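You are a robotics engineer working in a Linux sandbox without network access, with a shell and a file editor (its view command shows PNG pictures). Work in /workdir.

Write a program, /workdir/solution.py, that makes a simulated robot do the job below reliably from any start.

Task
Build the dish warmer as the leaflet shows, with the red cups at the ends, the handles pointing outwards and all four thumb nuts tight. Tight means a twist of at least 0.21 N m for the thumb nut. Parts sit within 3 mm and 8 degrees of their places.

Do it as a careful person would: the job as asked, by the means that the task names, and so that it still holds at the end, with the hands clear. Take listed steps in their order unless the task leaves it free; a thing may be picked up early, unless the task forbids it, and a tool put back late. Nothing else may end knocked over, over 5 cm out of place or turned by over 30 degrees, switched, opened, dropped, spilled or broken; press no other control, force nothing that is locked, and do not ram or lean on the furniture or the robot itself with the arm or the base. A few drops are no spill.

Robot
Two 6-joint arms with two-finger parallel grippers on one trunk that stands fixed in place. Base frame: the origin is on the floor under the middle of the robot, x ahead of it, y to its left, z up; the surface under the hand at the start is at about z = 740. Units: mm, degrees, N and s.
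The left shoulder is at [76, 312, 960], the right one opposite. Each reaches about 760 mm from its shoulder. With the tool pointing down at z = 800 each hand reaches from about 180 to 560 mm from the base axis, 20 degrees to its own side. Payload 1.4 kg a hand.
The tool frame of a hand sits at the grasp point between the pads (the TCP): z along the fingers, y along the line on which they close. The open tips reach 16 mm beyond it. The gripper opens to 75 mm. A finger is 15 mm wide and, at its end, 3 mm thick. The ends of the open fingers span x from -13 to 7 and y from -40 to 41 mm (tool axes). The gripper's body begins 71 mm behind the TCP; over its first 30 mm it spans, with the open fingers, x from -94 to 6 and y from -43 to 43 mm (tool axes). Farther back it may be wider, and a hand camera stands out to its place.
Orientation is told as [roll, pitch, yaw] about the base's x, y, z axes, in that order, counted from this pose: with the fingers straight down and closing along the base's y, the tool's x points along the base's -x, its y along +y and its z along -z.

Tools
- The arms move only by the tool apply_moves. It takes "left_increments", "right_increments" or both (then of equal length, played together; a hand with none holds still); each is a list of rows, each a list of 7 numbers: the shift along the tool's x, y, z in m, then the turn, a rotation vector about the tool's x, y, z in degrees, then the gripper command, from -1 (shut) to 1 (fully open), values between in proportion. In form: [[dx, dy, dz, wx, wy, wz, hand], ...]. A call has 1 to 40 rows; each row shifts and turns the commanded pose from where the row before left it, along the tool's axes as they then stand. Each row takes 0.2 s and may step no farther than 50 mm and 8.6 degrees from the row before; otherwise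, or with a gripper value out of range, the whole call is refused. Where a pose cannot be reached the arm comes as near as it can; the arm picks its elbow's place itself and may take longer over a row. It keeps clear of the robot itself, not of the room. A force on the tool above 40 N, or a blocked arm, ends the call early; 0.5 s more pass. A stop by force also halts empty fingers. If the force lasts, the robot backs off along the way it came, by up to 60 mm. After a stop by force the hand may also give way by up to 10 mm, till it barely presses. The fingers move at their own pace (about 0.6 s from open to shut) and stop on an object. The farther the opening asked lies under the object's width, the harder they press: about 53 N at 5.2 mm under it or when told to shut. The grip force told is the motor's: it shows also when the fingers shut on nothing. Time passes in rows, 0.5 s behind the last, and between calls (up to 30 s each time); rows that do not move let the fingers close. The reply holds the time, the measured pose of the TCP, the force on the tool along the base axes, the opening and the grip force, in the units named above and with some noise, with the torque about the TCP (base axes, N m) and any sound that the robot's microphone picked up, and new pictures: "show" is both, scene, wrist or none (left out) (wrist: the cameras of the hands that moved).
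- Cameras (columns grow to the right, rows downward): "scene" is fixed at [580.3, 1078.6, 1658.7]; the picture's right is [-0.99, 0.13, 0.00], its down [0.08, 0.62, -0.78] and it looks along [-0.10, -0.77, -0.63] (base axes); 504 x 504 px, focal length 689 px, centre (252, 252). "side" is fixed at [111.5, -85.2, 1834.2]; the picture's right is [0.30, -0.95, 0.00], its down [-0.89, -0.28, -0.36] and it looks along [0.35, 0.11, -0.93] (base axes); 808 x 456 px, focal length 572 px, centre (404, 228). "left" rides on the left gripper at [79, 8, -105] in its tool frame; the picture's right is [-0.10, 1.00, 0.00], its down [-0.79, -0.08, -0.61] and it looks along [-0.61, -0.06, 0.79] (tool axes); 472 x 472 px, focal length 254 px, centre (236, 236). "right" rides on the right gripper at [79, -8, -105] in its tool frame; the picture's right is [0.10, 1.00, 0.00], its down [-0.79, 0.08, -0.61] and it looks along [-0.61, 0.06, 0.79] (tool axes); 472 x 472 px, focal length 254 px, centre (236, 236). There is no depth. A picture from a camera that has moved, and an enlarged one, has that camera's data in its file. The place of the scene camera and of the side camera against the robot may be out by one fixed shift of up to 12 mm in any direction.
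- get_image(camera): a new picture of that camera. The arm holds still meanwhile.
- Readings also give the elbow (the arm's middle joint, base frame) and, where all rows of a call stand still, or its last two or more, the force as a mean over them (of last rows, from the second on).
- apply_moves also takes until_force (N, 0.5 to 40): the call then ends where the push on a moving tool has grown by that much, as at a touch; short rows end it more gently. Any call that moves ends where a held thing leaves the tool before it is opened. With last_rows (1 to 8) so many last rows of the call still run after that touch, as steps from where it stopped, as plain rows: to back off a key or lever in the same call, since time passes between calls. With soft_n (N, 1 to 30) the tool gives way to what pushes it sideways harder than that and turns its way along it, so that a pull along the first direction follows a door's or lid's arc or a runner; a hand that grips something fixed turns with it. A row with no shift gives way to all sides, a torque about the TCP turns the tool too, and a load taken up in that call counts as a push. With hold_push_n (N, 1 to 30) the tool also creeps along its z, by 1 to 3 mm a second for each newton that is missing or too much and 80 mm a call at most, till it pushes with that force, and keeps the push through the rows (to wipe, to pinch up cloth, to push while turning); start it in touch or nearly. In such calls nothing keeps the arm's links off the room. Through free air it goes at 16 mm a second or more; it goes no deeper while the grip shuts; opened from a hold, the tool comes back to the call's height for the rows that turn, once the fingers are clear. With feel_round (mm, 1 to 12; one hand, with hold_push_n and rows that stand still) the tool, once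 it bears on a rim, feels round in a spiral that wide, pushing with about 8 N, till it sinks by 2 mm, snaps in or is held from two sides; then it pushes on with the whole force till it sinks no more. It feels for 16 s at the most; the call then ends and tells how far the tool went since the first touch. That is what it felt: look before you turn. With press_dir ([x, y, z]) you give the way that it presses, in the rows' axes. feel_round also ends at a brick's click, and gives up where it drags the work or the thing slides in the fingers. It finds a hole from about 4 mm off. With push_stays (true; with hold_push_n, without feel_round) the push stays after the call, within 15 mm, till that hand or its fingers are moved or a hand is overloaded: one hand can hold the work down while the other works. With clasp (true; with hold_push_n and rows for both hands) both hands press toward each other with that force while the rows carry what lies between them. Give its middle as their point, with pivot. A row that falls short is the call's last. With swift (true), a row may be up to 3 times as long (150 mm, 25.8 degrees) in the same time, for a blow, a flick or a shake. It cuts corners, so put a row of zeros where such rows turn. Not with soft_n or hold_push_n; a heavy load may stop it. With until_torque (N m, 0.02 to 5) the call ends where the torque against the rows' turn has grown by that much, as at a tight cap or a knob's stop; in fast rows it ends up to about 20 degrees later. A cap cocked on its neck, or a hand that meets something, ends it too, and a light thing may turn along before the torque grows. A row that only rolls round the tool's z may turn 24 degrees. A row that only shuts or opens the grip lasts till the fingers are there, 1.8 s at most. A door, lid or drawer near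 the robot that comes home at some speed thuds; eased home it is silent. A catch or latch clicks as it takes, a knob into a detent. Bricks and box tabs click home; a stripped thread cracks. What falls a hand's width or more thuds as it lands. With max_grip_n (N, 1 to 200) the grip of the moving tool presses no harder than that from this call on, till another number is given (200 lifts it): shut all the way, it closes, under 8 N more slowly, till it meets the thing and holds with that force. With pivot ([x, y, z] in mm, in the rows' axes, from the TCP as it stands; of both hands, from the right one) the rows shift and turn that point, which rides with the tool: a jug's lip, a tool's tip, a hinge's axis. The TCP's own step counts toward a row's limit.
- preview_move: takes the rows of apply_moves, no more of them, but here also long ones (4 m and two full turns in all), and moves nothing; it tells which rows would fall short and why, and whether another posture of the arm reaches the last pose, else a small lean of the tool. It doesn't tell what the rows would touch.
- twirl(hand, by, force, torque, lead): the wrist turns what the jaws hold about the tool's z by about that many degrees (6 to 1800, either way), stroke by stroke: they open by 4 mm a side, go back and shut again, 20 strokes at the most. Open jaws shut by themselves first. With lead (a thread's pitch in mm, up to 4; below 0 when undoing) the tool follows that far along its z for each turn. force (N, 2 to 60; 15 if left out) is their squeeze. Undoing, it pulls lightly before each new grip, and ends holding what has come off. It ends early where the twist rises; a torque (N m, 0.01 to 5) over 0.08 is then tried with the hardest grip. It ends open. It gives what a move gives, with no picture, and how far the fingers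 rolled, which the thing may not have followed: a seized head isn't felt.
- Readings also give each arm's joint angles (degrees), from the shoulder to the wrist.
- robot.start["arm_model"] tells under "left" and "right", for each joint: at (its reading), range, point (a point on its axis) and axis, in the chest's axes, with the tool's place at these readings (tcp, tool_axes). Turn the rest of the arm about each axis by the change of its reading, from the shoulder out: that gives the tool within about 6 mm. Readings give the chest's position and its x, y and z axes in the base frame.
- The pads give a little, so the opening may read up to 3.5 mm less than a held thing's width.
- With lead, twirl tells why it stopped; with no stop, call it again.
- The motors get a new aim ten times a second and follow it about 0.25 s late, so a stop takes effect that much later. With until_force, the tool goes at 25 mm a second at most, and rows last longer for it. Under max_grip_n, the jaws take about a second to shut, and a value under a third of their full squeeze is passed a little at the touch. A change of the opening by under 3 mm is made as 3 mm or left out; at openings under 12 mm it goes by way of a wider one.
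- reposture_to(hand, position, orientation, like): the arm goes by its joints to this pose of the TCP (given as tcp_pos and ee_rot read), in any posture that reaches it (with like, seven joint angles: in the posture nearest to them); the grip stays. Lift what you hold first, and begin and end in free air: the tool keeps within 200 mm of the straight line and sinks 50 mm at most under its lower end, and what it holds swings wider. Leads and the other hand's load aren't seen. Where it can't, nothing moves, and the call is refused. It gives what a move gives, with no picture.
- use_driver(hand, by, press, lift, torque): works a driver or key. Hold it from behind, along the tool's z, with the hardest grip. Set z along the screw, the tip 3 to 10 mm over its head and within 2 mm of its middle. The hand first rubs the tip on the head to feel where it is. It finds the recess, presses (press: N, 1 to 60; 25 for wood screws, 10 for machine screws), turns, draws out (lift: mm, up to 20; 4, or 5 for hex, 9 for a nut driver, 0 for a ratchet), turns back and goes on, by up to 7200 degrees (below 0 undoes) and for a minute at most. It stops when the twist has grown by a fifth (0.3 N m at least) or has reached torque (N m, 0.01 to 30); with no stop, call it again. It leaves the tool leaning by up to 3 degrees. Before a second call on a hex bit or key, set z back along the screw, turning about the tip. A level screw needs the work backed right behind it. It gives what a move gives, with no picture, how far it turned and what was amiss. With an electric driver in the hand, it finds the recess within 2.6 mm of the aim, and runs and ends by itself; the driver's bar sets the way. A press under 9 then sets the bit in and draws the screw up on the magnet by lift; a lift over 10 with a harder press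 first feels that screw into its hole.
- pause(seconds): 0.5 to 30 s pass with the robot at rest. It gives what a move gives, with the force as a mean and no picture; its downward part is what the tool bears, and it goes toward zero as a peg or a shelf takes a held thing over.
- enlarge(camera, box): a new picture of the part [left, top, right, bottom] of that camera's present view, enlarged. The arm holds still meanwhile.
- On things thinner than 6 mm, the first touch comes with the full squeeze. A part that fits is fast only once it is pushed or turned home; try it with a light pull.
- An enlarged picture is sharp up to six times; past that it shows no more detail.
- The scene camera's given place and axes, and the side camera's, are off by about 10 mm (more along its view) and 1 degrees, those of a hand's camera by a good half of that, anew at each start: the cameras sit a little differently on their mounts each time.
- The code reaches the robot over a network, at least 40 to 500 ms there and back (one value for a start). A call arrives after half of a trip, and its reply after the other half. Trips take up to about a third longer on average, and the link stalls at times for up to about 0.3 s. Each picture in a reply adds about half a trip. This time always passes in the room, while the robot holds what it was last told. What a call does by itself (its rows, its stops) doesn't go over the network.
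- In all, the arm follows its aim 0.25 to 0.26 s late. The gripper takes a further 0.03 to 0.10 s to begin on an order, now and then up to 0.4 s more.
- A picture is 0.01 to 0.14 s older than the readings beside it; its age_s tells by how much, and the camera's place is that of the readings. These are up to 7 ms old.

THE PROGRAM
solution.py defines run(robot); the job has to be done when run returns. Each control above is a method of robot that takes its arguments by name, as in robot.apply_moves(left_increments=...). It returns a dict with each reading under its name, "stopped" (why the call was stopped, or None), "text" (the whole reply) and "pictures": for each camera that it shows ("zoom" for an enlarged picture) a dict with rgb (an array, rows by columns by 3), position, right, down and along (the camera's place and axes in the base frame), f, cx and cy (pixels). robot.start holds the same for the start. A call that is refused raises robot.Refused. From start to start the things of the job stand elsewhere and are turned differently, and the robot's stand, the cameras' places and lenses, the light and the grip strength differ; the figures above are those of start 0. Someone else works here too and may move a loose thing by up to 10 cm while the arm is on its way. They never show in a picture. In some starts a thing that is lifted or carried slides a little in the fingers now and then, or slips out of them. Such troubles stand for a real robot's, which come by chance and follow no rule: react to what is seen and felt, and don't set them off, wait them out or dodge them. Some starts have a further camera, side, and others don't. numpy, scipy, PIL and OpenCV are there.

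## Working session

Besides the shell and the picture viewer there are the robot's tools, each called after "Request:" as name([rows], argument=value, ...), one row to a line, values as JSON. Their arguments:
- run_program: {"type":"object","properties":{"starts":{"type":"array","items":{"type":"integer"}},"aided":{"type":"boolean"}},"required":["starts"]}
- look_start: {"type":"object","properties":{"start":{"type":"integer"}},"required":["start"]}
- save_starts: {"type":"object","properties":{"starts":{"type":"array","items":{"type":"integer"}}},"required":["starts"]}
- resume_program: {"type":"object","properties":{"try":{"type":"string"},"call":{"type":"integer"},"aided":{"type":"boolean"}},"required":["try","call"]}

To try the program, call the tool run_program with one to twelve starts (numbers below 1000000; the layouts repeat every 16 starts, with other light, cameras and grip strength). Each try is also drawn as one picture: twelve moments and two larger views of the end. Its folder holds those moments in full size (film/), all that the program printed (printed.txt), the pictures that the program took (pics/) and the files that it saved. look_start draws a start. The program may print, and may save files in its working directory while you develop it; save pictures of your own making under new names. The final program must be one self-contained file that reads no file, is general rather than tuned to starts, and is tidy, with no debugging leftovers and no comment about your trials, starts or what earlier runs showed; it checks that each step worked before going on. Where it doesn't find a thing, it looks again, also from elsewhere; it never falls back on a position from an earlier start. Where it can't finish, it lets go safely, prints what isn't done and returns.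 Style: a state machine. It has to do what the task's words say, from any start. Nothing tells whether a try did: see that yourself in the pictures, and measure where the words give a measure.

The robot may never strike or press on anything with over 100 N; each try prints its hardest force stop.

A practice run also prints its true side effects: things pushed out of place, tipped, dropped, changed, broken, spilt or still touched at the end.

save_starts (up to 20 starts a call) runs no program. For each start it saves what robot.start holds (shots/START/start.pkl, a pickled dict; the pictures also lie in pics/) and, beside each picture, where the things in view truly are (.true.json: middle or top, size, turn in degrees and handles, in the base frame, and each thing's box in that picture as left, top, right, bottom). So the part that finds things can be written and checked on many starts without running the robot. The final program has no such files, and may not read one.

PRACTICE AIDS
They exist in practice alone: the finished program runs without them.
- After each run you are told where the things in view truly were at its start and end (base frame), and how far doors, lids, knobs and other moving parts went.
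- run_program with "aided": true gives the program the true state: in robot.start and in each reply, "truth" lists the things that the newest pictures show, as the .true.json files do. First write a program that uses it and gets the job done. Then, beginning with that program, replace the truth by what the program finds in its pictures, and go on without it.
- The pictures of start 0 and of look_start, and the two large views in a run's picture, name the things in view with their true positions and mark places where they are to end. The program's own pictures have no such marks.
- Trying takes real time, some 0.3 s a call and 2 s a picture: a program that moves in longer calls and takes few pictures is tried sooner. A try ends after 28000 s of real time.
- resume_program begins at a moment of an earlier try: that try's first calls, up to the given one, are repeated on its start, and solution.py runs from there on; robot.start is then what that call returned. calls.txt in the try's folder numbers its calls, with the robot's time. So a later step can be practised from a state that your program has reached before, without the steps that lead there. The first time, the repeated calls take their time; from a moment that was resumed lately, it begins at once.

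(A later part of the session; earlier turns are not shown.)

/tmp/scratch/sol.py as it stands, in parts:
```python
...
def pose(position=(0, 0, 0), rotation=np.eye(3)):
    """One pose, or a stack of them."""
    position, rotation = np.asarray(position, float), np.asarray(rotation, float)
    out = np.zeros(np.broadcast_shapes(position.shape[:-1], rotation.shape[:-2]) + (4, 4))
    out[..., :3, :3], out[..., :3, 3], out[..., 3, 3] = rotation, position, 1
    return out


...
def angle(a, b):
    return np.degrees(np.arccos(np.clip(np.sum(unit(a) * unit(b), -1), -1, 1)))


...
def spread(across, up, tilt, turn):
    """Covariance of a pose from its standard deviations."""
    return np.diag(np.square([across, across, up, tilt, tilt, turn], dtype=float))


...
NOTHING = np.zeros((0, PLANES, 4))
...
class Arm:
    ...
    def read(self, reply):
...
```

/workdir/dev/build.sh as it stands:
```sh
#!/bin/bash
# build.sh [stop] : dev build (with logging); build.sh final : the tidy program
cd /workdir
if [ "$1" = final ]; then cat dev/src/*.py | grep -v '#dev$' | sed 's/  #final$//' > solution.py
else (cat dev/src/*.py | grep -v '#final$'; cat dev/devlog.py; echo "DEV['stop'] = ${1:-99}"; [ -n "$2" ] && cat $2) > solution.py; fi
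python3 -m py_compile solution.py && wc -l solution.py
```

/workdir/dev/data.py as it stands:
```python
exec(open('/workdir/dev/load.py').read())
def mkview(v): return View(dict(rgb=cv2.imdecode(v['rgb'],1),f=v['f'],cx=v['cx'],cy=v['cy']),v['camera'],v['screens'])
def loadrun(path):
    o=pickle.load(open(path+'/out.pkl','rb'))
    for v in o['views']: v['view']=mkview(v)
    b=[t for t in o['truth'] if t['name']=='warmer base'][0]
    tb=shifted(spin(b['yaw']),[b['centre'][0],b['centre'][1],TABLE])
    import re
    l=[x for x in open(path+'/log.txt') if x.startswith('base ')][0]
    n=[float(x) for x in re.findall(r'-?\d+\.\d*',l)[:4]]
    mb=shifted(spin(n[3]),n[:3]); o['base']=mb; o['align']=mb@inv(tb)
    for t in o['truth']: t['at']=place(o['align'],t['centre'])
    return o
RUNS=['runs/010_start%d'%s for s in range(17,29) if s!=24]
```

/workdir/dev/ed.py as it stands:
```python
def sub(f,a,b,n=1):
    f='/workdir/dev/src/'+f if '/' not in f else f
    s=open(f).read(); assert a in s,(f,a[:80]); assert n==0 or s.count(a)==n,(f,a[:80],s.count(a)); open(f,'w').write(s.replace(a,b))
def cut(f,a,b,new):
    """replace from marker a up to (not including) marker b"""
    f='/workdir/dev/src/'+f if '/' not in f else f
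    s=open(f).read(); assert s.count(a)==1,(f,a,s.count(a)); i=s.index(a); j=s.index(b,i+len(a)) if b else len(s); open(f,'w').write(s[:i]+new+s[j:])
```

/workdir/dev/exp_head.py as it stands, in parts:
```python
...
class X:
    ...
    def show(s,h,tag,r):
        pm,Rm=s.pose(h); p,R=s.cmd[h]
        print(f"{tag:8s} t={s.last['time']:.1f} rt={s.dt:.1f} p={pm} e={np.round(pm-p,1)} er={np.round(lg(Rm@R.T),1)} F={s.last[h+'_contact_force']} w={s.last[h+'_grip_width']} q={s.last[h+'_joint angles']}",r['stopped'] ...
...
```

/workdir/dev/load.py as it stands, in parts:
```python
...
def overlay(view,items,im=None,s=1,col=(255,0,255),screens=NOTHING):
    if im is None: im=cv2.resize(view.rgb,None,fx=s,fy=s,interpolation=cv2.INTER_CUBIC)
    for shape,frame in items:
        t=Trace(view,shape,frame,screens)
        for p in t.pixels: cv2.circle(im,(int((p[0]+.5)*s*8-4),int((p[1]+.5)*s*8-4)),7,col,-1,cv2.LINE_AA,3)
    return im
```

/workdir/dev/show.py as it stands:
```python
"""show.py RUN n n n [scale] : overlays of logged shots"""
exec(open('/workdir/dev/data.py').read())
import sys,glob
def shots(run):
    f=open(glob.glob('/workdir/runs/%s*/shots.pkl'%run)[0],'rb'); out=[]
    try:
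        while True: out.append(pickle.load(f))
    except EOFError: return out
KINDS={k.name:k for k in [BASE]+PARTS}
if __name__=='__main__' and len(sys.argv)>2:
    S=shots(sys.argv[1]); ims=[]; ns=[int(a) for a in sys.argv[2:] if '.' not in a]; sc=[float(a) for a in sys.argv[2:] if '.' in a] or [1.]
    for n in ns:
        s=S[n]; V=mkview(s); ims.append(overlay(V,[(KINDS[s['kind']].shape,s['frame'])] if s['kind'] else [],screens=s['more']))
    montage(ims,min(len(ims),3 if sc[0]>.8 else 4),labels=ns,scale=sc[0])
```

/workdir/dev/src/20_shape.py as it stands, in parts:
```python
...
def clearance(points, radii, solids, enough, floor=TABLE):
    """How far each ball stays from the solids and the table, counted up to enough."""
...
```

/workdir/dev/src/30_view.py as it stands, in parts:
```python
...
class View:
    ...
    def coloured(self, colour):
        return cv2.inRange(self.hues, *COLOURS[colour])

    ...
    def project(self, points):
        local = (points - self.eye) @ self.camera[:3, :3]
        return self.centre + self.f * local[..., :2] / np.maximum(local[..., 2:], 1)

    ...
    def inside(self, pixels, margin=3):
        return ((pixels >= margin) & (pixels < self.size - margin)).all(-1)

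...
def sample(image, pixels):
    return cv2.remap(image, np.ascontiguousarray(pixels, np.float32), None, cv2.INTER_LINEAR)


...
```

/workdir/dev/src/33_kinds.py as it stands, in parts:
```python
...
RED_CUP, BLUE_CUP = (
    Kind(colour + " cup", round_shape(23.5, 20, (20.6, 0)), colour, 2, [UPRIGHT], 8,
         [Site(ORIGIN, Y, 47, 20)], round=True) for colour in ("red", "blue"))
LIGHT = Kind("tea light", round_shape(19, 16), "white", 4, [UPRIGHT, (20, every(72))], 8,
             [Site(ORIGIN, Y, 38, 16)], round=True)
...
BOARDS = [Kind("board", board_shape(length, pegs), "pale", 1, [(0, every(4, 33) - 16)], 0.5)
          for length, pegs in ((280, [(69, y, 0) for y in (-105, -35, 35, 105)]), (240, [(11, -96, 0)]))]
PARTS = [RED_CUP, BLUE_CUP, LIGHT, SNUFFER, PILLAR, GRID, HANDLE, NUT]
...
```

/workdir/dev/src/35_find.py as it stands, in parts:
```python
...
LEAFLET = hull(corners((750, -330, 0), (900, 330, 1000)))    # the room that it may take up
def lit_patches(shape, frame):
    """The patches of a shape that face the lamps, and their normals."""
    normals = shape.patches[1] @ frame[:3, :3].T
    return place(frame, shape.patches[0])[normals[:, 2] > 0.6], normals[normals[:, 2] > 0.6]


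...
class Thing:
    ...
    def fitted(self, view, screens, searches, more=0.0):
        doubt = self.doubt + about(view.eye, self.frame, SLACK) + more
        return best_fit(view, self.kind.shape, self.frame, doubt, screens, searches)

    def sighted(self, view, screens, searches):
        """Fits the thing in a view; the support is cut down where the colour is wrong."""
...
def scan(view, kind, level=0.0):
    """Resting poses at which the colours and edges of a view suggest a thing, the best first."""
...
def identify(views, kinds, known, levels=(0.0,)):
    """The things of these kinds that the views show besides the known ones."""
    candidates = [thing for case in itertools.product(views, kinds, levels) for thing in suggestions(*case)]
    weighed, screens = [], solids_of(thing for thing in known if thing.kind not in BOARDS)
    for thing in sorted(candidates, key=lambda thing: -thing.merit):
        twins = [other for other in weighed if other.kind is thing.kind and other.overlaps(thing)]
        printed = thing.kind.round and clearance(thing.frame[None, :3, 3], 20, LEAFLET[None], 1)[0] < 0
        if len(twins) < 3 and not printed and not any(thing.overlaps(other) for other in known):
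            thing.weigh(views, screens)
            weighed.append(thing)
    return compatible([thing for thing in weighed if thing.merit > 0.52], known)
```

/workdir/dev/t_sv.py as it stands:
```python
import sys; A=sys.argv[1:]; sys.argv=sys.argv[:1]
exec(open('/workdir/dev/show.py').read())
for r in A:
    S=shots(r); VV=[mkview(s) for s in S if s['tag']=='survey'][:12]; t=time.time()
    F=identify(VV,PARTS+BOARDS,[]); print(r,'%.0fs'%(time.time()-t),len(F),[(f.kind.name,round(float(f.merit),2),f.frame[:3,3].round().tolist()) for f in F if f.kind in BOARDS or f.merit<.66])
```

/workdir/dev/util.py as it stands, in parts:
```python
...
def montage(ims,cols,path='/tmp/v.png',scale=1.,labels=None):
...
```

```bash
cd /workdir; python3 - <<'E'
exec(open('dev/ed.py').read())
sub('35_find.py','''        printed = thing.kind.round and clearance(thing.frame[None, :3, 3], 20, LEAFLET[None], 1)[0] < 0
''','''        printed = thing.kind.round and (LEAFLET @ thing.frame[:, 3]).max() < 20
''')
E
(python3 dev/t_sv.py 037_start76 037_start64 037_start65 037_start66 > /tmp/d1.txt 2>&1 & python3 dev/t_sv.py 037_start68 037_start70 037_start72 037_start73 > /tmp/d2.txt 2>&1; wait); cat /tmp/d1.txt /tmp/d2.txt | cut -c1-500; sed -n 1,22p dev/src/20_shape.py
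```

```text
037_start76 18s 21 [('board', 0.69, [511.0, 399.0, 746.0]), ('board', 0.67, [527.0, -256.0, 746.0])]
037_start64 18s 22 [('board', 0.69, [524.0, -311.0, 747.0]), ('board', 0.68, [518.0, 347.0, 746.0]), ('red cup', 0.63, [373.0, 315.0, 753.0])]
037_start65 20s 21 [('board', 0.69, [536.0, 286.0, 746.0]), ('handle', 0.62, [640.0, -474.0, 748.0])]
037_start66 18s 22 [('board', 0.7, [534.0, -347.0, 747.0]), ('board', 0.65, [508.0, 306.0, 748.0])]
037_start68 17s 22 [('board', 0.73, [527.0, -458.0, 748.0]), ('red cup', 0.64, [413.0, 228.0, 755.0]), ('board', 0.63, [516.0, 195.0, 746.0])]
037_start70 18s 22 [('board', 0.73, [513.0, 302.0, 746.0]), ('board', 0.69, [528.0, -350.0, 747.0]), ('red cup', 0.64, [362.0, 251.0, 750.0])]
037_start72 19s 22 [('board', 0.71, [547.0, 156.0, 746.0]), ('board', 0.71, [509.0, -501.0, 745.0])]
037_start73 17s 22 [('board', 0.65, [540.0, -357.0, 747.0]), ('board', 0.65, [528.0, 297.0, 746.0]), ('red cup', 0.61, [364.0, 240.0, 750.0])]

# ---------------------------------------------------------------- shapes

PLANES = 14
NOTHING = np.zeros((0, PLANES, 4))


def hull(points):
    """The convex solid round the points, as rows [n, d] with n.x + d <= 0 inside."""
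    planes = np.unique(ConvexHull(points).equations.round(5) + 0.0, axis=0)
    return np.resize(planes, (PLANES, 4))


def corners(low, high):
    return np.array(list(itertools.product(*zip(low, high))), float)


def disc(radius, z, count=12):
    turn = np.arange(count) * 2 * np.pi / count
    return np.c_[radius * np.cos(turn), radius * np.sin(turn), np.full(count, z)]
```

```bash
cd /workdir; cat > /tmp/t1.py <<'E'
import sys; sys.argv=sys.argv[:1]
exec(open('/workdir/dev/show.py').read())
S=shots('037_start76'); ims=[]
for n in (11,13,17,31,33):
    V=mkview(S[n]); 
    G=scan(V,LIGHT); out=[]
    for g in G:
        if np.linalg.norm(g[:2,3]-(558,545))<50:
            t=Thing(LIGHT,g,spread(4,4,8,5)); f=t.sighted(V,NOTHING,0); f0=t.fitted(V,NOTHING,0)
            out.append((g[:3,3].round(),round(angle(g[:3,2],Z)),round(f0.support,2),round(f.support,2),round(f.seen,2),round(angle(f.frame[:3,2],Z)),f.frame))
    print(n,[o[:-1] for o in out])
    ims.append(overlay(V,[(LIGHT.shape,o[-1]) for o in out]))
    if n in (11,17): ims.append(cv2.cvtColor(V.coloured('white'),cv2.COLOR_GRAY2RGB))
montage(ims,4,scale=.8)
E
python3 /tmp/t1.py; grep -n "def coloured" -B3 -A28 dev/src/30_view.py
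```

```text
11 [(array([549., 544., 758.]), 20, np.float64(0.65), np.float64(0.62), np.float64(1.0), 26), (array([552., 544., 758.]), 20, np.float64(0.91), np.float64(0.91), np.float64(1.0), 25), (array([551., 544., 758.]), 20, np.float64(0.6), np.float64(0.6), np.float64(1.0), 25), (array([584., 518., 758.]), 20, np.float64(0.47), np.float64(0.23), np.float64(1.0), 25)]
13 [(array([542., 542., 758.]), 20, np.float64(0.69), np.float64(0.69), np.float64(0.44), 14), (array([538., 546., 758.]), 20, np.float64(0.48), np.float64(0.39), np.float64(0.52), 18), (array([532., 537., 758.]), 20, np.float64(0.45), np.float64(0.28), np.float64(0.71), 23)]
17 [(array([552., 545., 758.]), 20, np.float64(0.64), np.float64(0.64), np.float64(1.0), 23), (array([550., 547., 758.]), 20, np.float64(0.75), np.float64(0.75), np.float64(1.0), 27), (array([553., 546., 758.]), 20, np.float64(0.9), np.float64(0.9), np.float64(1.0), 25)]
31 []
33 [(array([550., 536., 758.]), 20, np.float64(0.49), np.float64(0.42), np.float64(1.0), 17), (array([554., 544., 758.]), 20, np.float64(0.55), np.float64(0.55), np.float64(1.0), 23), (array([550., 542., 758.]), 20, np.float64(0.48), np.float64(0.48), np.float64(1.0), 22), (array([576., 512., 752.]), 0, np.float64(0.38), np.float64(0.25), np.float64(1.0), 4)]
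41-        logs = np.log(cv2.GaussianBlur(self.rgb, (0, 0), 0.8).astype(np.float32) + 4)
42-        return cv2.transform(logs, np.array([[1.0, -1, 0], [0, -1, 1], [0, 1, 0]]))
43-
44:    def coloured(self, colour):
45-        return cv2.inRange(self.hues, *COLOURS[colour])
46-
47-    @property
48-    def eye(self):
49-        return self.camera[:3, 3]
50-
51-    def project(self, points):
52-        local = (points - self.eye) @ self.camera[:3, :3]
53-        return self.centre + self.f * local[..., :2] / np.maximum(local[..., 2:], 1)
54-
55-    def ray(self, pixels):
56-        local = np.insert((pixels - self.centre) / self.f, 2, 1.0, axis=-1)
57-        return local @ self.camera[:3, :3].T
58-
59-    def on_level(self, pixels, z):
60-        ray = self.ray(pixels)
61-        return self.eye + ray * (z - self.eye[2]) / np.minimum(ray[..., 2:], -1e-3)
62-
63-    def inside(self, pixels, margin=3):
64-        return ((pixels >= margin) & (pixels < self.size - margin)).all(-1)
65-
66-    def field(self, blur):
67-        """The direction of the sharp edges near each pixel, as a doubled angle."""
68-        if not self._fields:
69-            gx, gy = (cv2.Sobel(self.tone, -1, k, 1 - k) / 8 for k in (1, 0))
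70-            xx, xy, yy = (np.einsum("ijk,ijk->ij", a, b) for a, b in ((gx, gx), (gx, gy), (gy, gy)))
71-            strength = np.sqrt(xx + yy)
72-            sharp = np.maximum(strength - cv2.GaussianBlur(strength, (0, 0), 2.5), 0)
```

View /tmp/v.png

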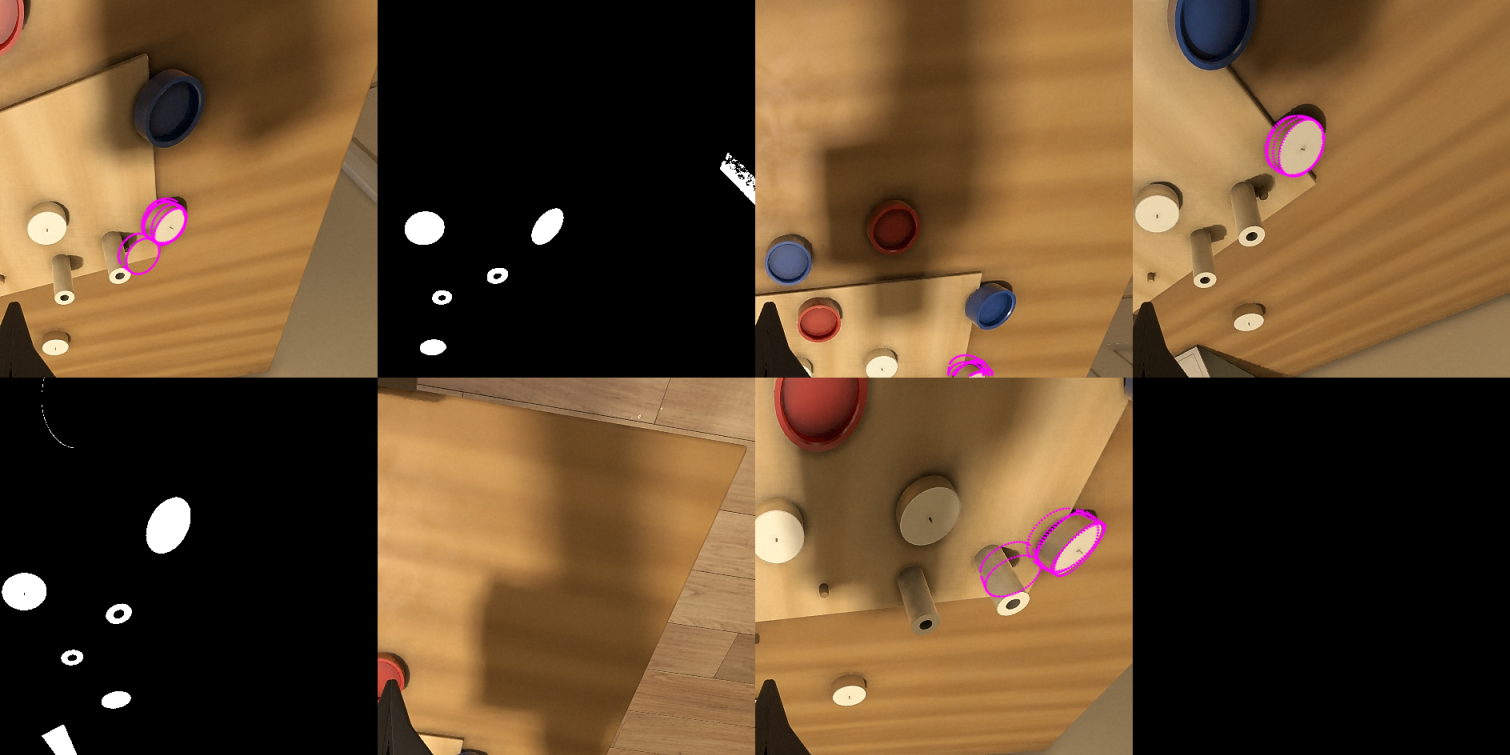

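```bash
cd /workdir; cat > /tmp/t1.py <<'E'
import sys; sys.argv=sys.argv[:1]
exec(open('/workdir/dev/show.py').read())
S=shots('037_start76'); VV=[mkview(s) for s in S if s['tag']=='survey']
F=identify(VV[:12],PARTS+BOARDS,[])
for f in sorted(F,key=lambda f:f.kind.name): print(f.kind.name,round(f.merit,2),f.frame[:3,3].round(),round(angle(f.frame[:3,2],Z)))
E
python3 /tmp/t1.py
```

```text
blue cup 0.78 [376. 334. 750.] 2
blue cup 0.72 [449. 549. 753.] 13
board 0.69 [511. 399. 746.] 0
board 0.67 [ 527. -256.  746.] 1
grid 0.82 [646.  63. 745.] 0
handle 0.83 [ 560. -249.  751.] 1
handle 0.79 [ 556. -154.  749.] 1
pillar 0.81 [540. 246. 768.] 1
pillar 0.79 [577. 435. 774.] 1
pillar 0.79 [565. 493. 774.] 1
pillar 0.78 [624. 285. 769.] 1
red cup 0.78 [448. 362. 753.] 1
snuffer 0.86 [ 579. -361.  759.] 1
tea light 0.81 [555. 545. 755.] 25
tea light 0.79 [718. 394. 750.] 1
tea light 0.78 [520. 434. 753.] 2
tea light 0.74 [525. 332. 751.] 1
thumb nut 0.85 [ 440. -216.  753.] 2
thumb nut 0.81 [ 492. -373.  755.] 2
thumb nut 0.81 [ 421. -158.  751.] 43
thumb nut 0.78 [ 425. -280.  752.] 51
```

```bash
cd /workdir; sed -n 1,40p dev/src/30_view.py; cat > /tmp/t1.py <<'E'
import sys; sys.argv=sys.argv[:1]
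exec(open('/workdir/dev/show.py').read())
ims=[]
for run,p in (('037_start76',(354,438,750)),('037_start73',(364,240,750)),('037_start68',(413,228,755))):
  S=shots(run); VV=[mkview(s) for s in S if s['tag']=='survey']
  for n,V in enumerate(VV):
    t=Thing(RED_CUP,pose(p),spread(4,4,8,5))
    if V.inside(V.project(t.skin)).any():
        f=t.sighted(V,NOTHING,1); f0=t.fitted(V,NOTHING,1)
        if f.seen>.3:
            pts,_=lit_patches(RED_CUP.shape,f.frame); px=V.project(pts); px=px[V.inside(px)]
            h=sample(V.hues,px[None]).reshape(-1,3)
            print(run,n,'%.2f %.2f seen %.2f'%(f0.support,f.support,f.seen),np.percentile(h,[10,50],axis=0).round(2).tolist())
            if len(ims)<12: ims.append(overlay(V,[(RED_CUP.shape,f.frame)]))
montage(ims,4,scale=.7)
E
python3 /tmp/t1.py
```

```text
# ---------------------------------------------------------------- fitting shapes to pictures

RANDOM = np.random.default_rng(0)

# The range of each colour in log(red / green), log(blue / green) and log(green).
COLOURS = {
    "red": ((0.42, -0.52, 0), (3, 0.2, 6)),
    "blue": ((-0.9, -0.05, 0), (0.12, 3, 6)),
    "green": ((-0.9, -0.6, 0), (0.0, -0.12, 6)),
    "white": ((-0.12, -0.31, 4.6), (0.16, 0.1, 6)),
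    "black": ((-0.05, -0.36, 0), (0.26, 0.1, 4.75)),
    "brass": ((-0.1, -5, 0), (0.8, -0.82, 6)),
    "brown": ((0.46, -0.8, 0), (0.9, -0.3, 6)),
    "pale": ((0.03, -0.52, 4.4), (0.29, -0.25, 6)),
}


class View:
    """A picture, the pose of its camera and the solids known to block its sight."""

    def __init__(self, picture, camera, screens=NOTHING):
        self.rgb = np.ascontiguousarray(picture["rgb"], np.uint8)
        self.size = np.array(self.rgb.shape[1::-1])
        self.f, self.centre = picture["f"], np.array([picture["cx"], picture["cy"]]) - 0.5
        self.camera, self.screens = camera, screens
        self.suggestions, self._fields = {}, {}

    @cached_property
    def tone(self):
        return cv2.GaussianBlur(16 * np.sqrt(self.rgb.astype(np.float32) + 4), (0, 0), 0.8)

    @cached_property
    def halved(self):
        cx, cy = (self.centre + 0.5) / 2
        small = cv2.resize(self.rgb, None, fx=0.5, fy=0.5, interpolation=cv2.INTER_AREA)
        return View(dict(rgb=small, f=self.f / 2, cx=cx, cy=cy), self.camera, self.screens)

    @cached_property
    def hues(self):
037_start76 8 0.94 0.94 seen 0.54 [[0.36, -0.17, 4.62], [0.61, -0.16, 4.74]]
037_start76 11 0.73 0.53 seen 1.00 [[1.02, -0.62, 3.37], [1.11, -0.56, 3.45]]
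037_start76 13 0.82 0.82 seen 0.55 [[1.21, -0.58, 3.72], [1.32, -0.44, 3.75]]
037_start76 14 0.90 0.90 seen 0.75 [[0.4, -0.19, 4.47], [0.65, -0.17, 4.58]]
037_start76 28 0.86 0.86 seen 0.71 [[0.19, -0.36, 2.83], [0.87, -0.24, 3.93]]
037_start76 29 0.94 0.94 seen 0.34 [[0.17, -0.35, 3.71], [0.79, -0.23, 4.45]]
037_start73 8 0.66 0.66 seen 1.00 [[0.89, -0.53, 2.3], [0.98, -0.3, 4.26]]
037_start73 10 0.82 0.82 seen 1.00 [[0.61, -0.44, 3.34], [0.72, -0.26, 4.49]]
037_start73 13 0.71 0.71 seen 0.61 [[1.1, -0.53, 3.65], [1.14, -0.49, 3.71]]
037_start73 14 0.65 0.68 seen 1.00 [[1.06, -0.46, 3.8], [1.14, -0.37, 3.93]]
037_start73 17 0.80 0.80 seen 1.00 [[0.95, -0.35, 4.2], [1.03, -0.31, 4.26]]
037_start68 6 0.90 0.90 seen 0.65 [[0.51, -0.19, 4.46], [0.63, -0.15, 4.71]]
037_start68 7 0.94 0.95 seen 0.32 [[0.62, -0.18, 4.55], [0.76, -0.17, 4.64]]
037_start68 8 0.59 0.76 seen 1.00 [[0.86, -0.29, 4.11], [0.94, -0.23, 4.17]]
037_start68 10 0.77 0.54 seen 1.00 [[0.01, -0.21, 3.98], [0.36, -0.12, 4.92]]
```

View /tmp/v.png

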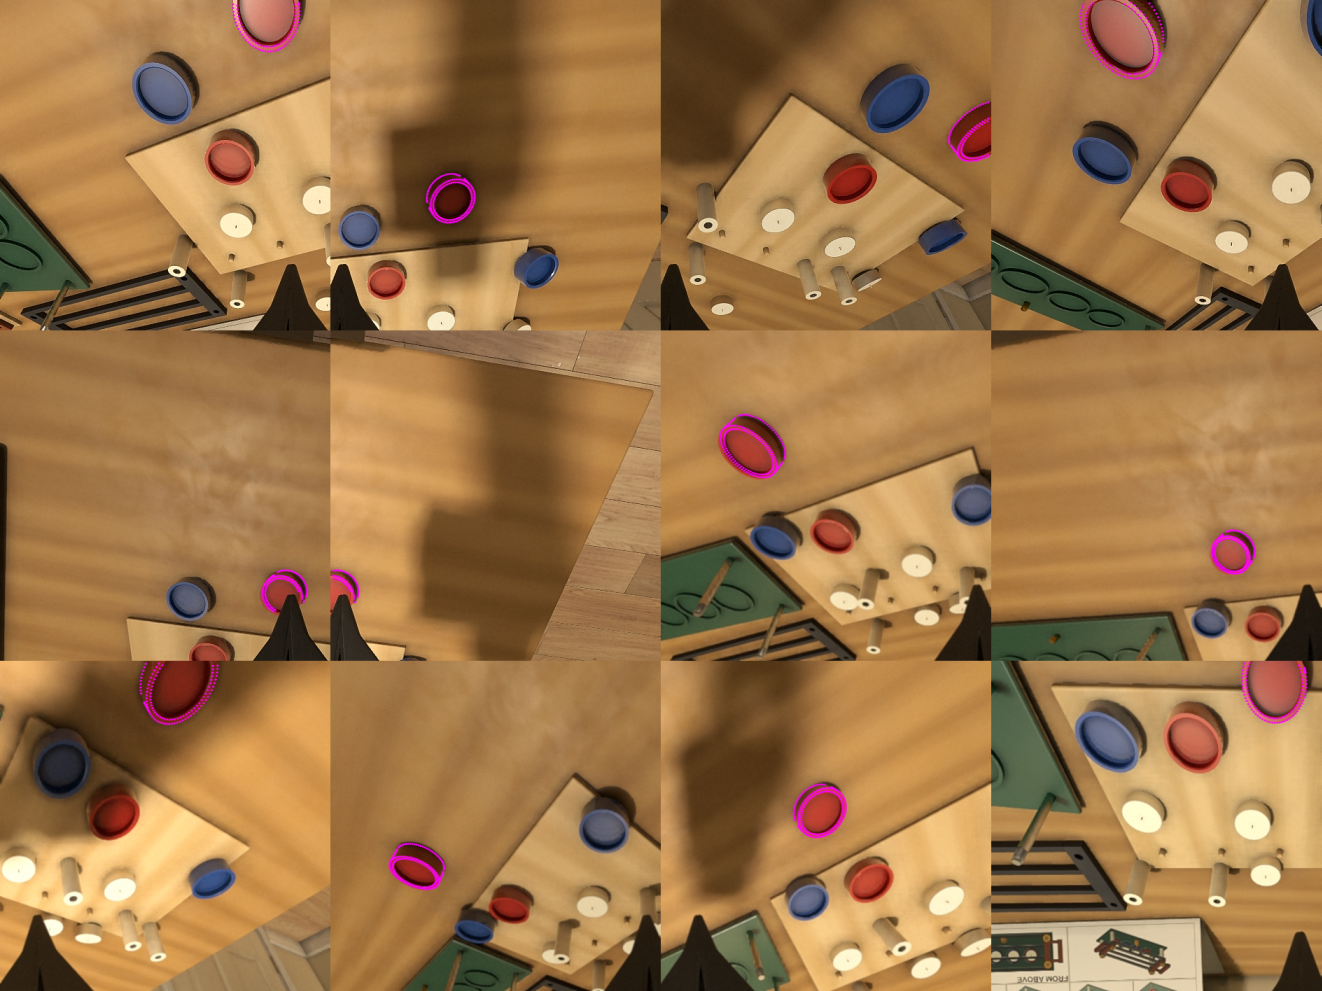

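```bash
cd /workdir; dev/build.sh; rm -rf /tmp/src_038; cp -r dev/src /tmp/src_038
```

```text
2423 solution.py
```

Request:
run_program(starts=[80,81,87,88,89,92])

```text
start 80: the program ran to its end; ended at 2155 s after 1142 calls; force stops 0; side effects: none; picture: runs/038_start80/film.png
truly, at the start (base frame, mm): warmer base middle [407.0, 44.0, 792.0], turned -9.0 degrees; top grid middle [653.0, 0.0, 746.0], turned -90.0 degrees; candle cup middle [464.0, 370.0, 758.0], turned -90.0 degrees; tea light middle [536.0, 440.0, 756.0], turned -90.0 degrees; candle cup middle [464.0, 440.0, 758.0], turned -90.0 degrees; tea light middle [569.0, 370.0, 756.0], turned -145.0 degrees; candle cup middle [415.0, 232.0, 754.0], turned -157.0 degrees; tea light middle [574.0, 285.0, 756.0], turned 91.0 degrees; candle cup middle [386.0, 304.0, 750.0], turned -173.0 degrees; tea light middle [536.0, 230.0, 756.0], turned -90.0 degrees; china pillar middle [584.0, 468.0, 775.0], turned -62.0 degrees; china pillar middle [663.0, 387.0, 749.0], turned -93.0 degrees; china pillar middle [644.0, 345.0, 767.0], turned 155.0 degrees; china pillar middle [656.0, 210.0, 749.0], turned -88.0 degrees; wooden handle middle [547.0, -238.0, 756.0], turned -88.0 degrees; wooden handle middle [561.0, -345.0, 756.0], turned 73.0 degrees
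truly, at the end (base frame, mm): warmer base middle [357.0, -2.0, 792.0], turned -91.0 degrees; top grid middle [356.0, -2.0, 815.0], turned -91.0 degrees; candle cup middle [367.0, -93.0, 764.0], turned -168.0 degrees; tea light middle [368.0, 28.0, 774.0], turned 41.0 degrees; candle cup middle [368.0, 28.0, 764.0], turned -143.0 degrees; tea light middle [367.0, -92.0, 774.0], turned 160.0 degrees; candle cup middle [368.0, -32.0, 764.0], turned 59.0 degrees; tea light middle [369.0, -32.0, 774.0], turned 43.0 degrees; candle cup middle [371.0, 88.0, 764.0], turned 33.0 degrees; tea light middle [372.0, 88.0, 774.0], turned -106.0 degrees; china pillar middle [404.0, 142.0, 781.0], turned -39.0 degrees; china pillar middle [309.0, -146.0, 781.0], turned -53.0 degrees; china pillar middle [314.0, 144.0, 781.0], turned -151.0 degrees; china pillar middle [399.0, -148.0, 781.0], turned 45.0 degrees; wooden handle middle [353.0, -167.0, 829.0], turned -91.0 degrees; wooden handle middle [359.0, 163.0, 829.0], turned 89.0 degrees
The dish warmer is built, and its four nuts are tight.

start 81: the program ran to its end; ended at 1557 s after 941 calls; force stops 0; side effects: none; picture: runs/038_start81/film.png
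truly, at the start (base frame, mm): warmer base middle [498.0, -50.0, 792.0], turned -90.0 degrees; top grid middle [637.0, -71.0, 746.0], turned -91.0 degrees; candle cup middle [365.0, 329.0, 750.0], turned -114.0 degrees; tea light middle [536.0, 390.0, 756.0], turned -90.0 degrees; candle cup middle [447.0, 405.0, 758.0], turned -127.0 degrees; tea light middle [532.0, 333.0, 756.0], turned -167.0 degrees; candle cup middle [387.0, 163.0, 750.0], turned 140.0 degrees; tea light middle [536.0, 250.0, 756.0], turned -90.0 degrees; candle cup middle [446.0, 253.0, 758.0], turned -149.0 degrees; tea light middle [536.0, 180.0, 756.0], turned -90.0 degrees; china pillar middle [627.0, 435.0, 767.0], turned -24.0 degrees; china pillar middle [667.0, 356.0, 749.0], turned 97.0 degrees; china pillar middle [642.0, 143.0, 767.0], turned -110.0 degrees; china pillar middle [606.0, 214.0, 775.0], turned 4.0 degrees; wooden handle middle [558.0, -285.0, 756.0], turned -90.0 degrees; wooden handle middle [626.0, -447.0, 756.0], turned 92.0 degrees
truly, at the end (base frame, mm): warmer base middle [336.0, 7.0, 792.0], turned -87.0 degrees; top grid middle [335.0, 7.0, 837.0], turned -87.0 degrees; candle cup middle [343.0, 98.0, 764.0], turned 120.0 degrees; tea light middle [351.0, -22.0, 774.0], turned -144.0 degrees; candle cup middle [350.0, -22.0, 764.0], turned 180.0 degrees; tea light middle [344.0, 98.0, 774.0], turned 168.0 degrees; candle cup middle [347.0, 37.0, 764.0], turned 124.0 degrees; tea light middle [348.0, 37.0, 774.0], turned -109.0 degrees; candle cup middle [352.0, -83.0, 764.0], turned -142.0 degrees; tea light middle [353.0, -82.0, 774.0], turned 82.0 degrees; china pillar middle [283.0, 148.0, 781.0], turned -149.0 degrees; china pillar middle [299.0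, -140.0, 781.0], turned 138.0 degrees; china pillar middle [389.0, -136.0, 781.0], turned -141.0 degrees; china pillar middle [373.0, 154.0, 781.0], turned 75.0 degrees; wooden handle middle [558.0, -285.0, 756.0], turned -90.0 degrees; wooden handle middle [626.0, -447.0, 756.0], turned 92.0 degrees
Not done: grid, handle, handle, thumb nut, thumb nut, thumb nut, thumb nut

start 87: the program ran to its end; ended at 1847 s after 984 calls; force stops 0; side effects: none; picture: runs/038_start87/film.png
truly, at the start (base frame, mm): warmer base middle [497.0, -152.0, 792.0], turned -89.0 degrees; top grid middle [653.0, -150.0, 746.0], turned -90.0 degrees; candle cup middle [372.0, 207.0, 750.0], turned -34.0 degrees; tea light middle [536.0, 290.0, 756.0], turned -90.0 degrees; candle cup middle [455.0, 337.0, 755.0], turned -174.0 degrees; tea light middle [473.0, 273.0, 756.0], turned 89.0 degrees; candle cup middle [387.0, 102.0, 750.0], turned 170.0 degrees; tea light middle [536.0, 150.0, 756.0], turned -90.0 degrees; candle cup middle [459.0, 132.0, 758.0], turned -33.0 degrees; tea light middle [543.0, 83.0, 756.0], turned 152.0 degrees; china pillar middle [579.0, 260.0, 775.0], turned 172.0 degrees; china pillar middle [516.0, 202.0, 775.0], turned 109.0 degrees; china pillar middle [654.0, 195.0, 767.0], turned 45.0 degrees; china pillar middle [643.0, 114.0, 767.0], turned 26.0 degrees; wooden handle middle [558.0, -386.0, 756.0], turned -90.0 degrees; wooden handle middle [633.0, -530.0, 755.0], turned 16.0 degrees
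truly, at the end (base frame, mm): warmer base middle [342.0, 3.0, 792.0], turned -90.0 degrees; top grid middle [342.0, 3.0, 815.0], turned -90.0 degrees; candle cup middle [354.0, 93.0, 764.0], turned 156.0 degrees; tea light middle [354.0, 35.0, 774.0], turned -145.0 degrees; candle cup middle [354.0, 34.0, 764.0], turned -36.0 degrees; tea light middle [354.0, 93.0, 774.0], turned -126.0 degrees; candle cup middle [354.0, -26.0, 764.0], turned 143.0 degrees; tea light middle [354.0, -27.0, 774.0], turned 80.0 degrees; candle cup middle [354.0, -87.0, 764.0], turned -61.0 degrees; tea light middle [354.0, -87.0, 774.0], turned 113.0 degrees; china pillar middle [297.0, 148.0, 781.0], turned -37.0 degrees; china pillar middle [388.0, 148.0, 781.0], turned -79.0 degrees; china pillar middle [386.0, -142.0, 781.0], turned 5.0 degrees; china pillar middle [296.0, -142.0, 781.0], turned -38.0 degrees; wooden handle middle [340.0, -161.0, 829.0], turned -90.0 degrees; wooden handle middle [341.0, 168.0, 829.0], turned 90.0 degrees
The dish warmer is built, and its four nuts are tight.

start 88: the program ran to its end; ended at 3248 s after 1532 calls; force stops 0; side effects: none; picture: runs/038_start88/film.png
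truly, at the start (base frame, mm): warmer base middle [477.0, -139.0, 792.0], turned -90.0 degrees; top grid middle [643.0, -166.0, 746.0], turned -85.0 degrees; candle cup middle [389.0, 219.0, 750.0], turned 175.0 degrees; tea light middle [536.0, 290.0, 756.0], turned -90.0 degrees; candle cup middle [464.0, 290.0, 758.0], turned -90.0 degrees; tea light middle [536.0, 220.0, 756.0], turned -90.0 degrees; candle cup middle [464.0, 80.0, 758.0], turned -90.0 degrees; tea light middle [536.0, 150.0, 756.0], turned -90.0 degrees; candle cup middle [387.0, 129.0, 750.0], turned -137.0 degrees; tea light middle [536.0, 80.0, 756.0], turned -90.0 degrees; china pillar middle [593.0, 290.0, 775.0], turned -90.0 degrees; china pillar middle [582.0, 255.0, 775.0], turned 86.0 degrees; china pillar middle [601.0, 198.0, 775.0], turned 156.0 degrees; china pillar middle [667.0, 71.0, 749.0], turned 94.0 degrees; wooden handle middle [560.0, -389.0, 756.0], turned -87.0 degrees; wooden handle middle [566.0, -482.0, 756.0], turned -87.0 degrees
truly, at the end (base frame, mm): warmer base middle [343.0, 11.0, 792.0], turned -85.0 degrees; top grid middle [343.0, 11.0, 815.0], turned -85.0 degrees; candle cup middle [348.0, 102.0, 764.0], turned 18.0 degrees; tea light middle [348.0, 102.0, 774.0], turned 43.0 degrees; candle cup middle [352.0, 43.0, 764.0], turned 44.0 degrees; tea light middle [352.0, 42.0, 774.0], turned -103.0 degrees; candle cup middle [359.0, -17.0, 764.0], turned 50.0 degrees; tea light middle [359.0, -17.0, 774.0], turned -130.0 degrees; candle cup middle [363.0, -76.0, 764.0], turned 42.0 degrees; tea light middle [362.0, -76.0, 774.0], turned -110.0 degrees; china pillar middle [401.0, -129.0, 781.0], turned -132.0 degrees; china pillar middle [286.0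, 152.0, 781.0], turned 94.0 degrees; china pillar middle [375.0, 160.0, 781.0], turned -150.0 degrees; china pillar middle [311.0, -137.0, 781.0], turned -145.0 degrees; wooden handle middle [358.0, -153.0, 829.0], turned -85.0 degrees; wooden handle middle [328.0, 176.0, 829.0], turned 95.0 degrees
The dish warmer is built, and its four nuts are tight.

start 89: the program ran to its end; ended at 2421 s after 1061 calls; force stops 0; side effects: none; picture: runs/038_start89/film.png
truly, at the start (base frame, mm): warmer base middle [494.0, -43.0, 792.0], turned -93.0 degrees; top grid middle [659.0, -46.0, 746.0], turned -89.0 degrees; candle cup middle [365.0, 229.0, 750.0], turned 76.0 degrees; tea light middle [631.0, 346.0, 754.0], turned -8.0 degrees; candle cup middle [479.0, 412.0, 758.0], turned -123.0 degrees; tea light middle [536.0, 320.0, 756.0], turned -90.0 degrees; candle cup middle [449.0, 182.0, 758.0], turned 154.0 degrees; tea light middle [642.0, 286.0, 748.0], turned 71.0 degrees; candle cup middle [464.0, 250.0, 758.0], turned -90.0 degrees; tea light middle [561.0, 197.0, 756.0], turned -126.0 degrees; china pillar middle [585.0, 421.0, 775.0], turned -65.0 degrees; china pillar middle [580.0, 371.0, 775.0], turned -13.0 degrees; china pillar middle [643.0, 199.0, 767.0], turned -122.0 degrees; china pillar middle [541.0, 251.0, 775.0], turned 62.0 degrees; wooden handle middle [578.0, -280.0, 756.0], turned 70.0 degrees; wooden handle middle [558.0, -378.0, 756.0], turned -90.0 degrees
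truly, at the end (base frame, mm): warmer base middle [341.0, 21.0, 792.0], turned -96.0 degrees; top grid middle [340.0, 20.0, 815.0], turned -96.0 degrees; candle cup middle [361.0, 109.0, 764.0], turned -45.0 degrees; tea light middle [342.0, -69.0, 774.0], turned -52.0 degrees; candle cup middle [349.0, -10.0, 764.0], turned -25.0 degrees; tea light middle [360.0, 109.0, 774.0], turned -125.0 degrees; candle cup middle [356.0, 50.0, 764.0], turned -59.0 degrees; tea light middle [356.0, 51.0, 774.0], turned 87.0 degrees; candle cup middle [343.0, -69.0, 764.0], turned 61.0 degrees; tea light middle [349.0, -9.0, 774.0], turned -178.0 degrees; china pillar middle [370.0, -128.0, 781.0], turned -133.0 degrees; china pillar middle [311.0, 170.0, 781.0], turned 38.0 degrees; china pillar middle [281.0, -119.0, 781.0], turned 153.0 degrees; china pillar middle [400.0, 160.0, 781.0], turned -10.0 degrees; wooden handle middle [357.0, 185.0, 829.0], turned 84.0 degrees; wooden handle middle [324.0, -143.0, 829.0], turned -96.0 degrees
The dish warmer is built, and its four nuts are tight.

start 92: the program ran to its end; ended at 3088 s after 1631 calls; force stops 6, the hardest at 42 N; side effects: none; picture: runs/038_start92/film.png
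truly, at the start (base frame, mm): warmer base middle [404.0, 38.0, 792.0], turned -17.0 degrees; top grid middle [653.0, 50.0, 746.0], turned -90.0 degrees; candle cup middle [373.0, 428.0, 750.0], turned -101.0 degrees; tea light middle [575.0, 529.0, 755.0], turned 180.0 degrees; candle cup middle [470.0, 535.0, 756.0], turned -97.0 degrees; tea light middle [536.0, 420.0, 756.0], turned -90.0 degrees; candle cup middle [395.0, 324.0, 750.0], turned 162.0 degrees; tea light middle [537.0, 318.0, 756.0], turned 40.0 degrees; candle cup middle [464.0, 350.0, 758.0], turned -90.0 degrees; tea light middle [736.0, 375.0, 748.0], turned -117.0 degrees; china pillar middle [582.0, 477.0, 775.0], turned -29.0 degrees; china pillar middle [593.0, 420.0, 775.0], turned -90.0 degrees; china pillar middle [639.0, 269.0, 767.0], turned -132.0 degrees; china pillar middle [554.0, 232.0, 767.0], turned 7.0 degrees; wooden handle middle [558.0, -186.0, 756.0], turned -90.0 degrees; wooden handle middle [558.0, -279.0, 756.0], turned -90.0 degrees
truly, at the end (base frame, mm): warmer base middle [353.0, 34.0, 792.0], turned 89.0 degrees; top grid middle [352.0, 33.0, 815.0], turned -91.0 degrees; candle cup middle [342.0, 125.0, 764.0], turned -145.0 degrees; tea light middle [340.0, 63.0, 774.0], turned 177.0 degrees; candle cup middle [340.0, 64.0, 764.0], turned -112.0 degrees; tea light middle [339.0, 3.0, 774.0], turned -164.0 degrees; candle cup middle [339.0, 4.0, 764.0], turned -129.0 degrees; tea light middle [340.0, -57.0, 774.0], turned 175.0 degrees; candle cup middle [340.0, -57.0, 764.0], turned -150.0 degrees; tea light middle [342.0, 125.0, 774.0], turned 56.0 degrees; china pillar middle [310.0, 179.0, 781.0], turned 151.0 degrees; china pillar middle [395.0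, -111.0, 781.0], turned -161.0 degrees; china pillar middle [400.0, 178.0, 781.0], turned -85.0 degrees; china pillar middle [305.0, -110.0, 781.0], turned -56.0 degrees; wooden handle middle [351.0, -131.0, 829.0], turned -91.0 degrees; wooden handle middle [355.0, 198.0, 829.0], turned 89.0 degrees
The dish warmer is built, and its four nuts are tight.
```

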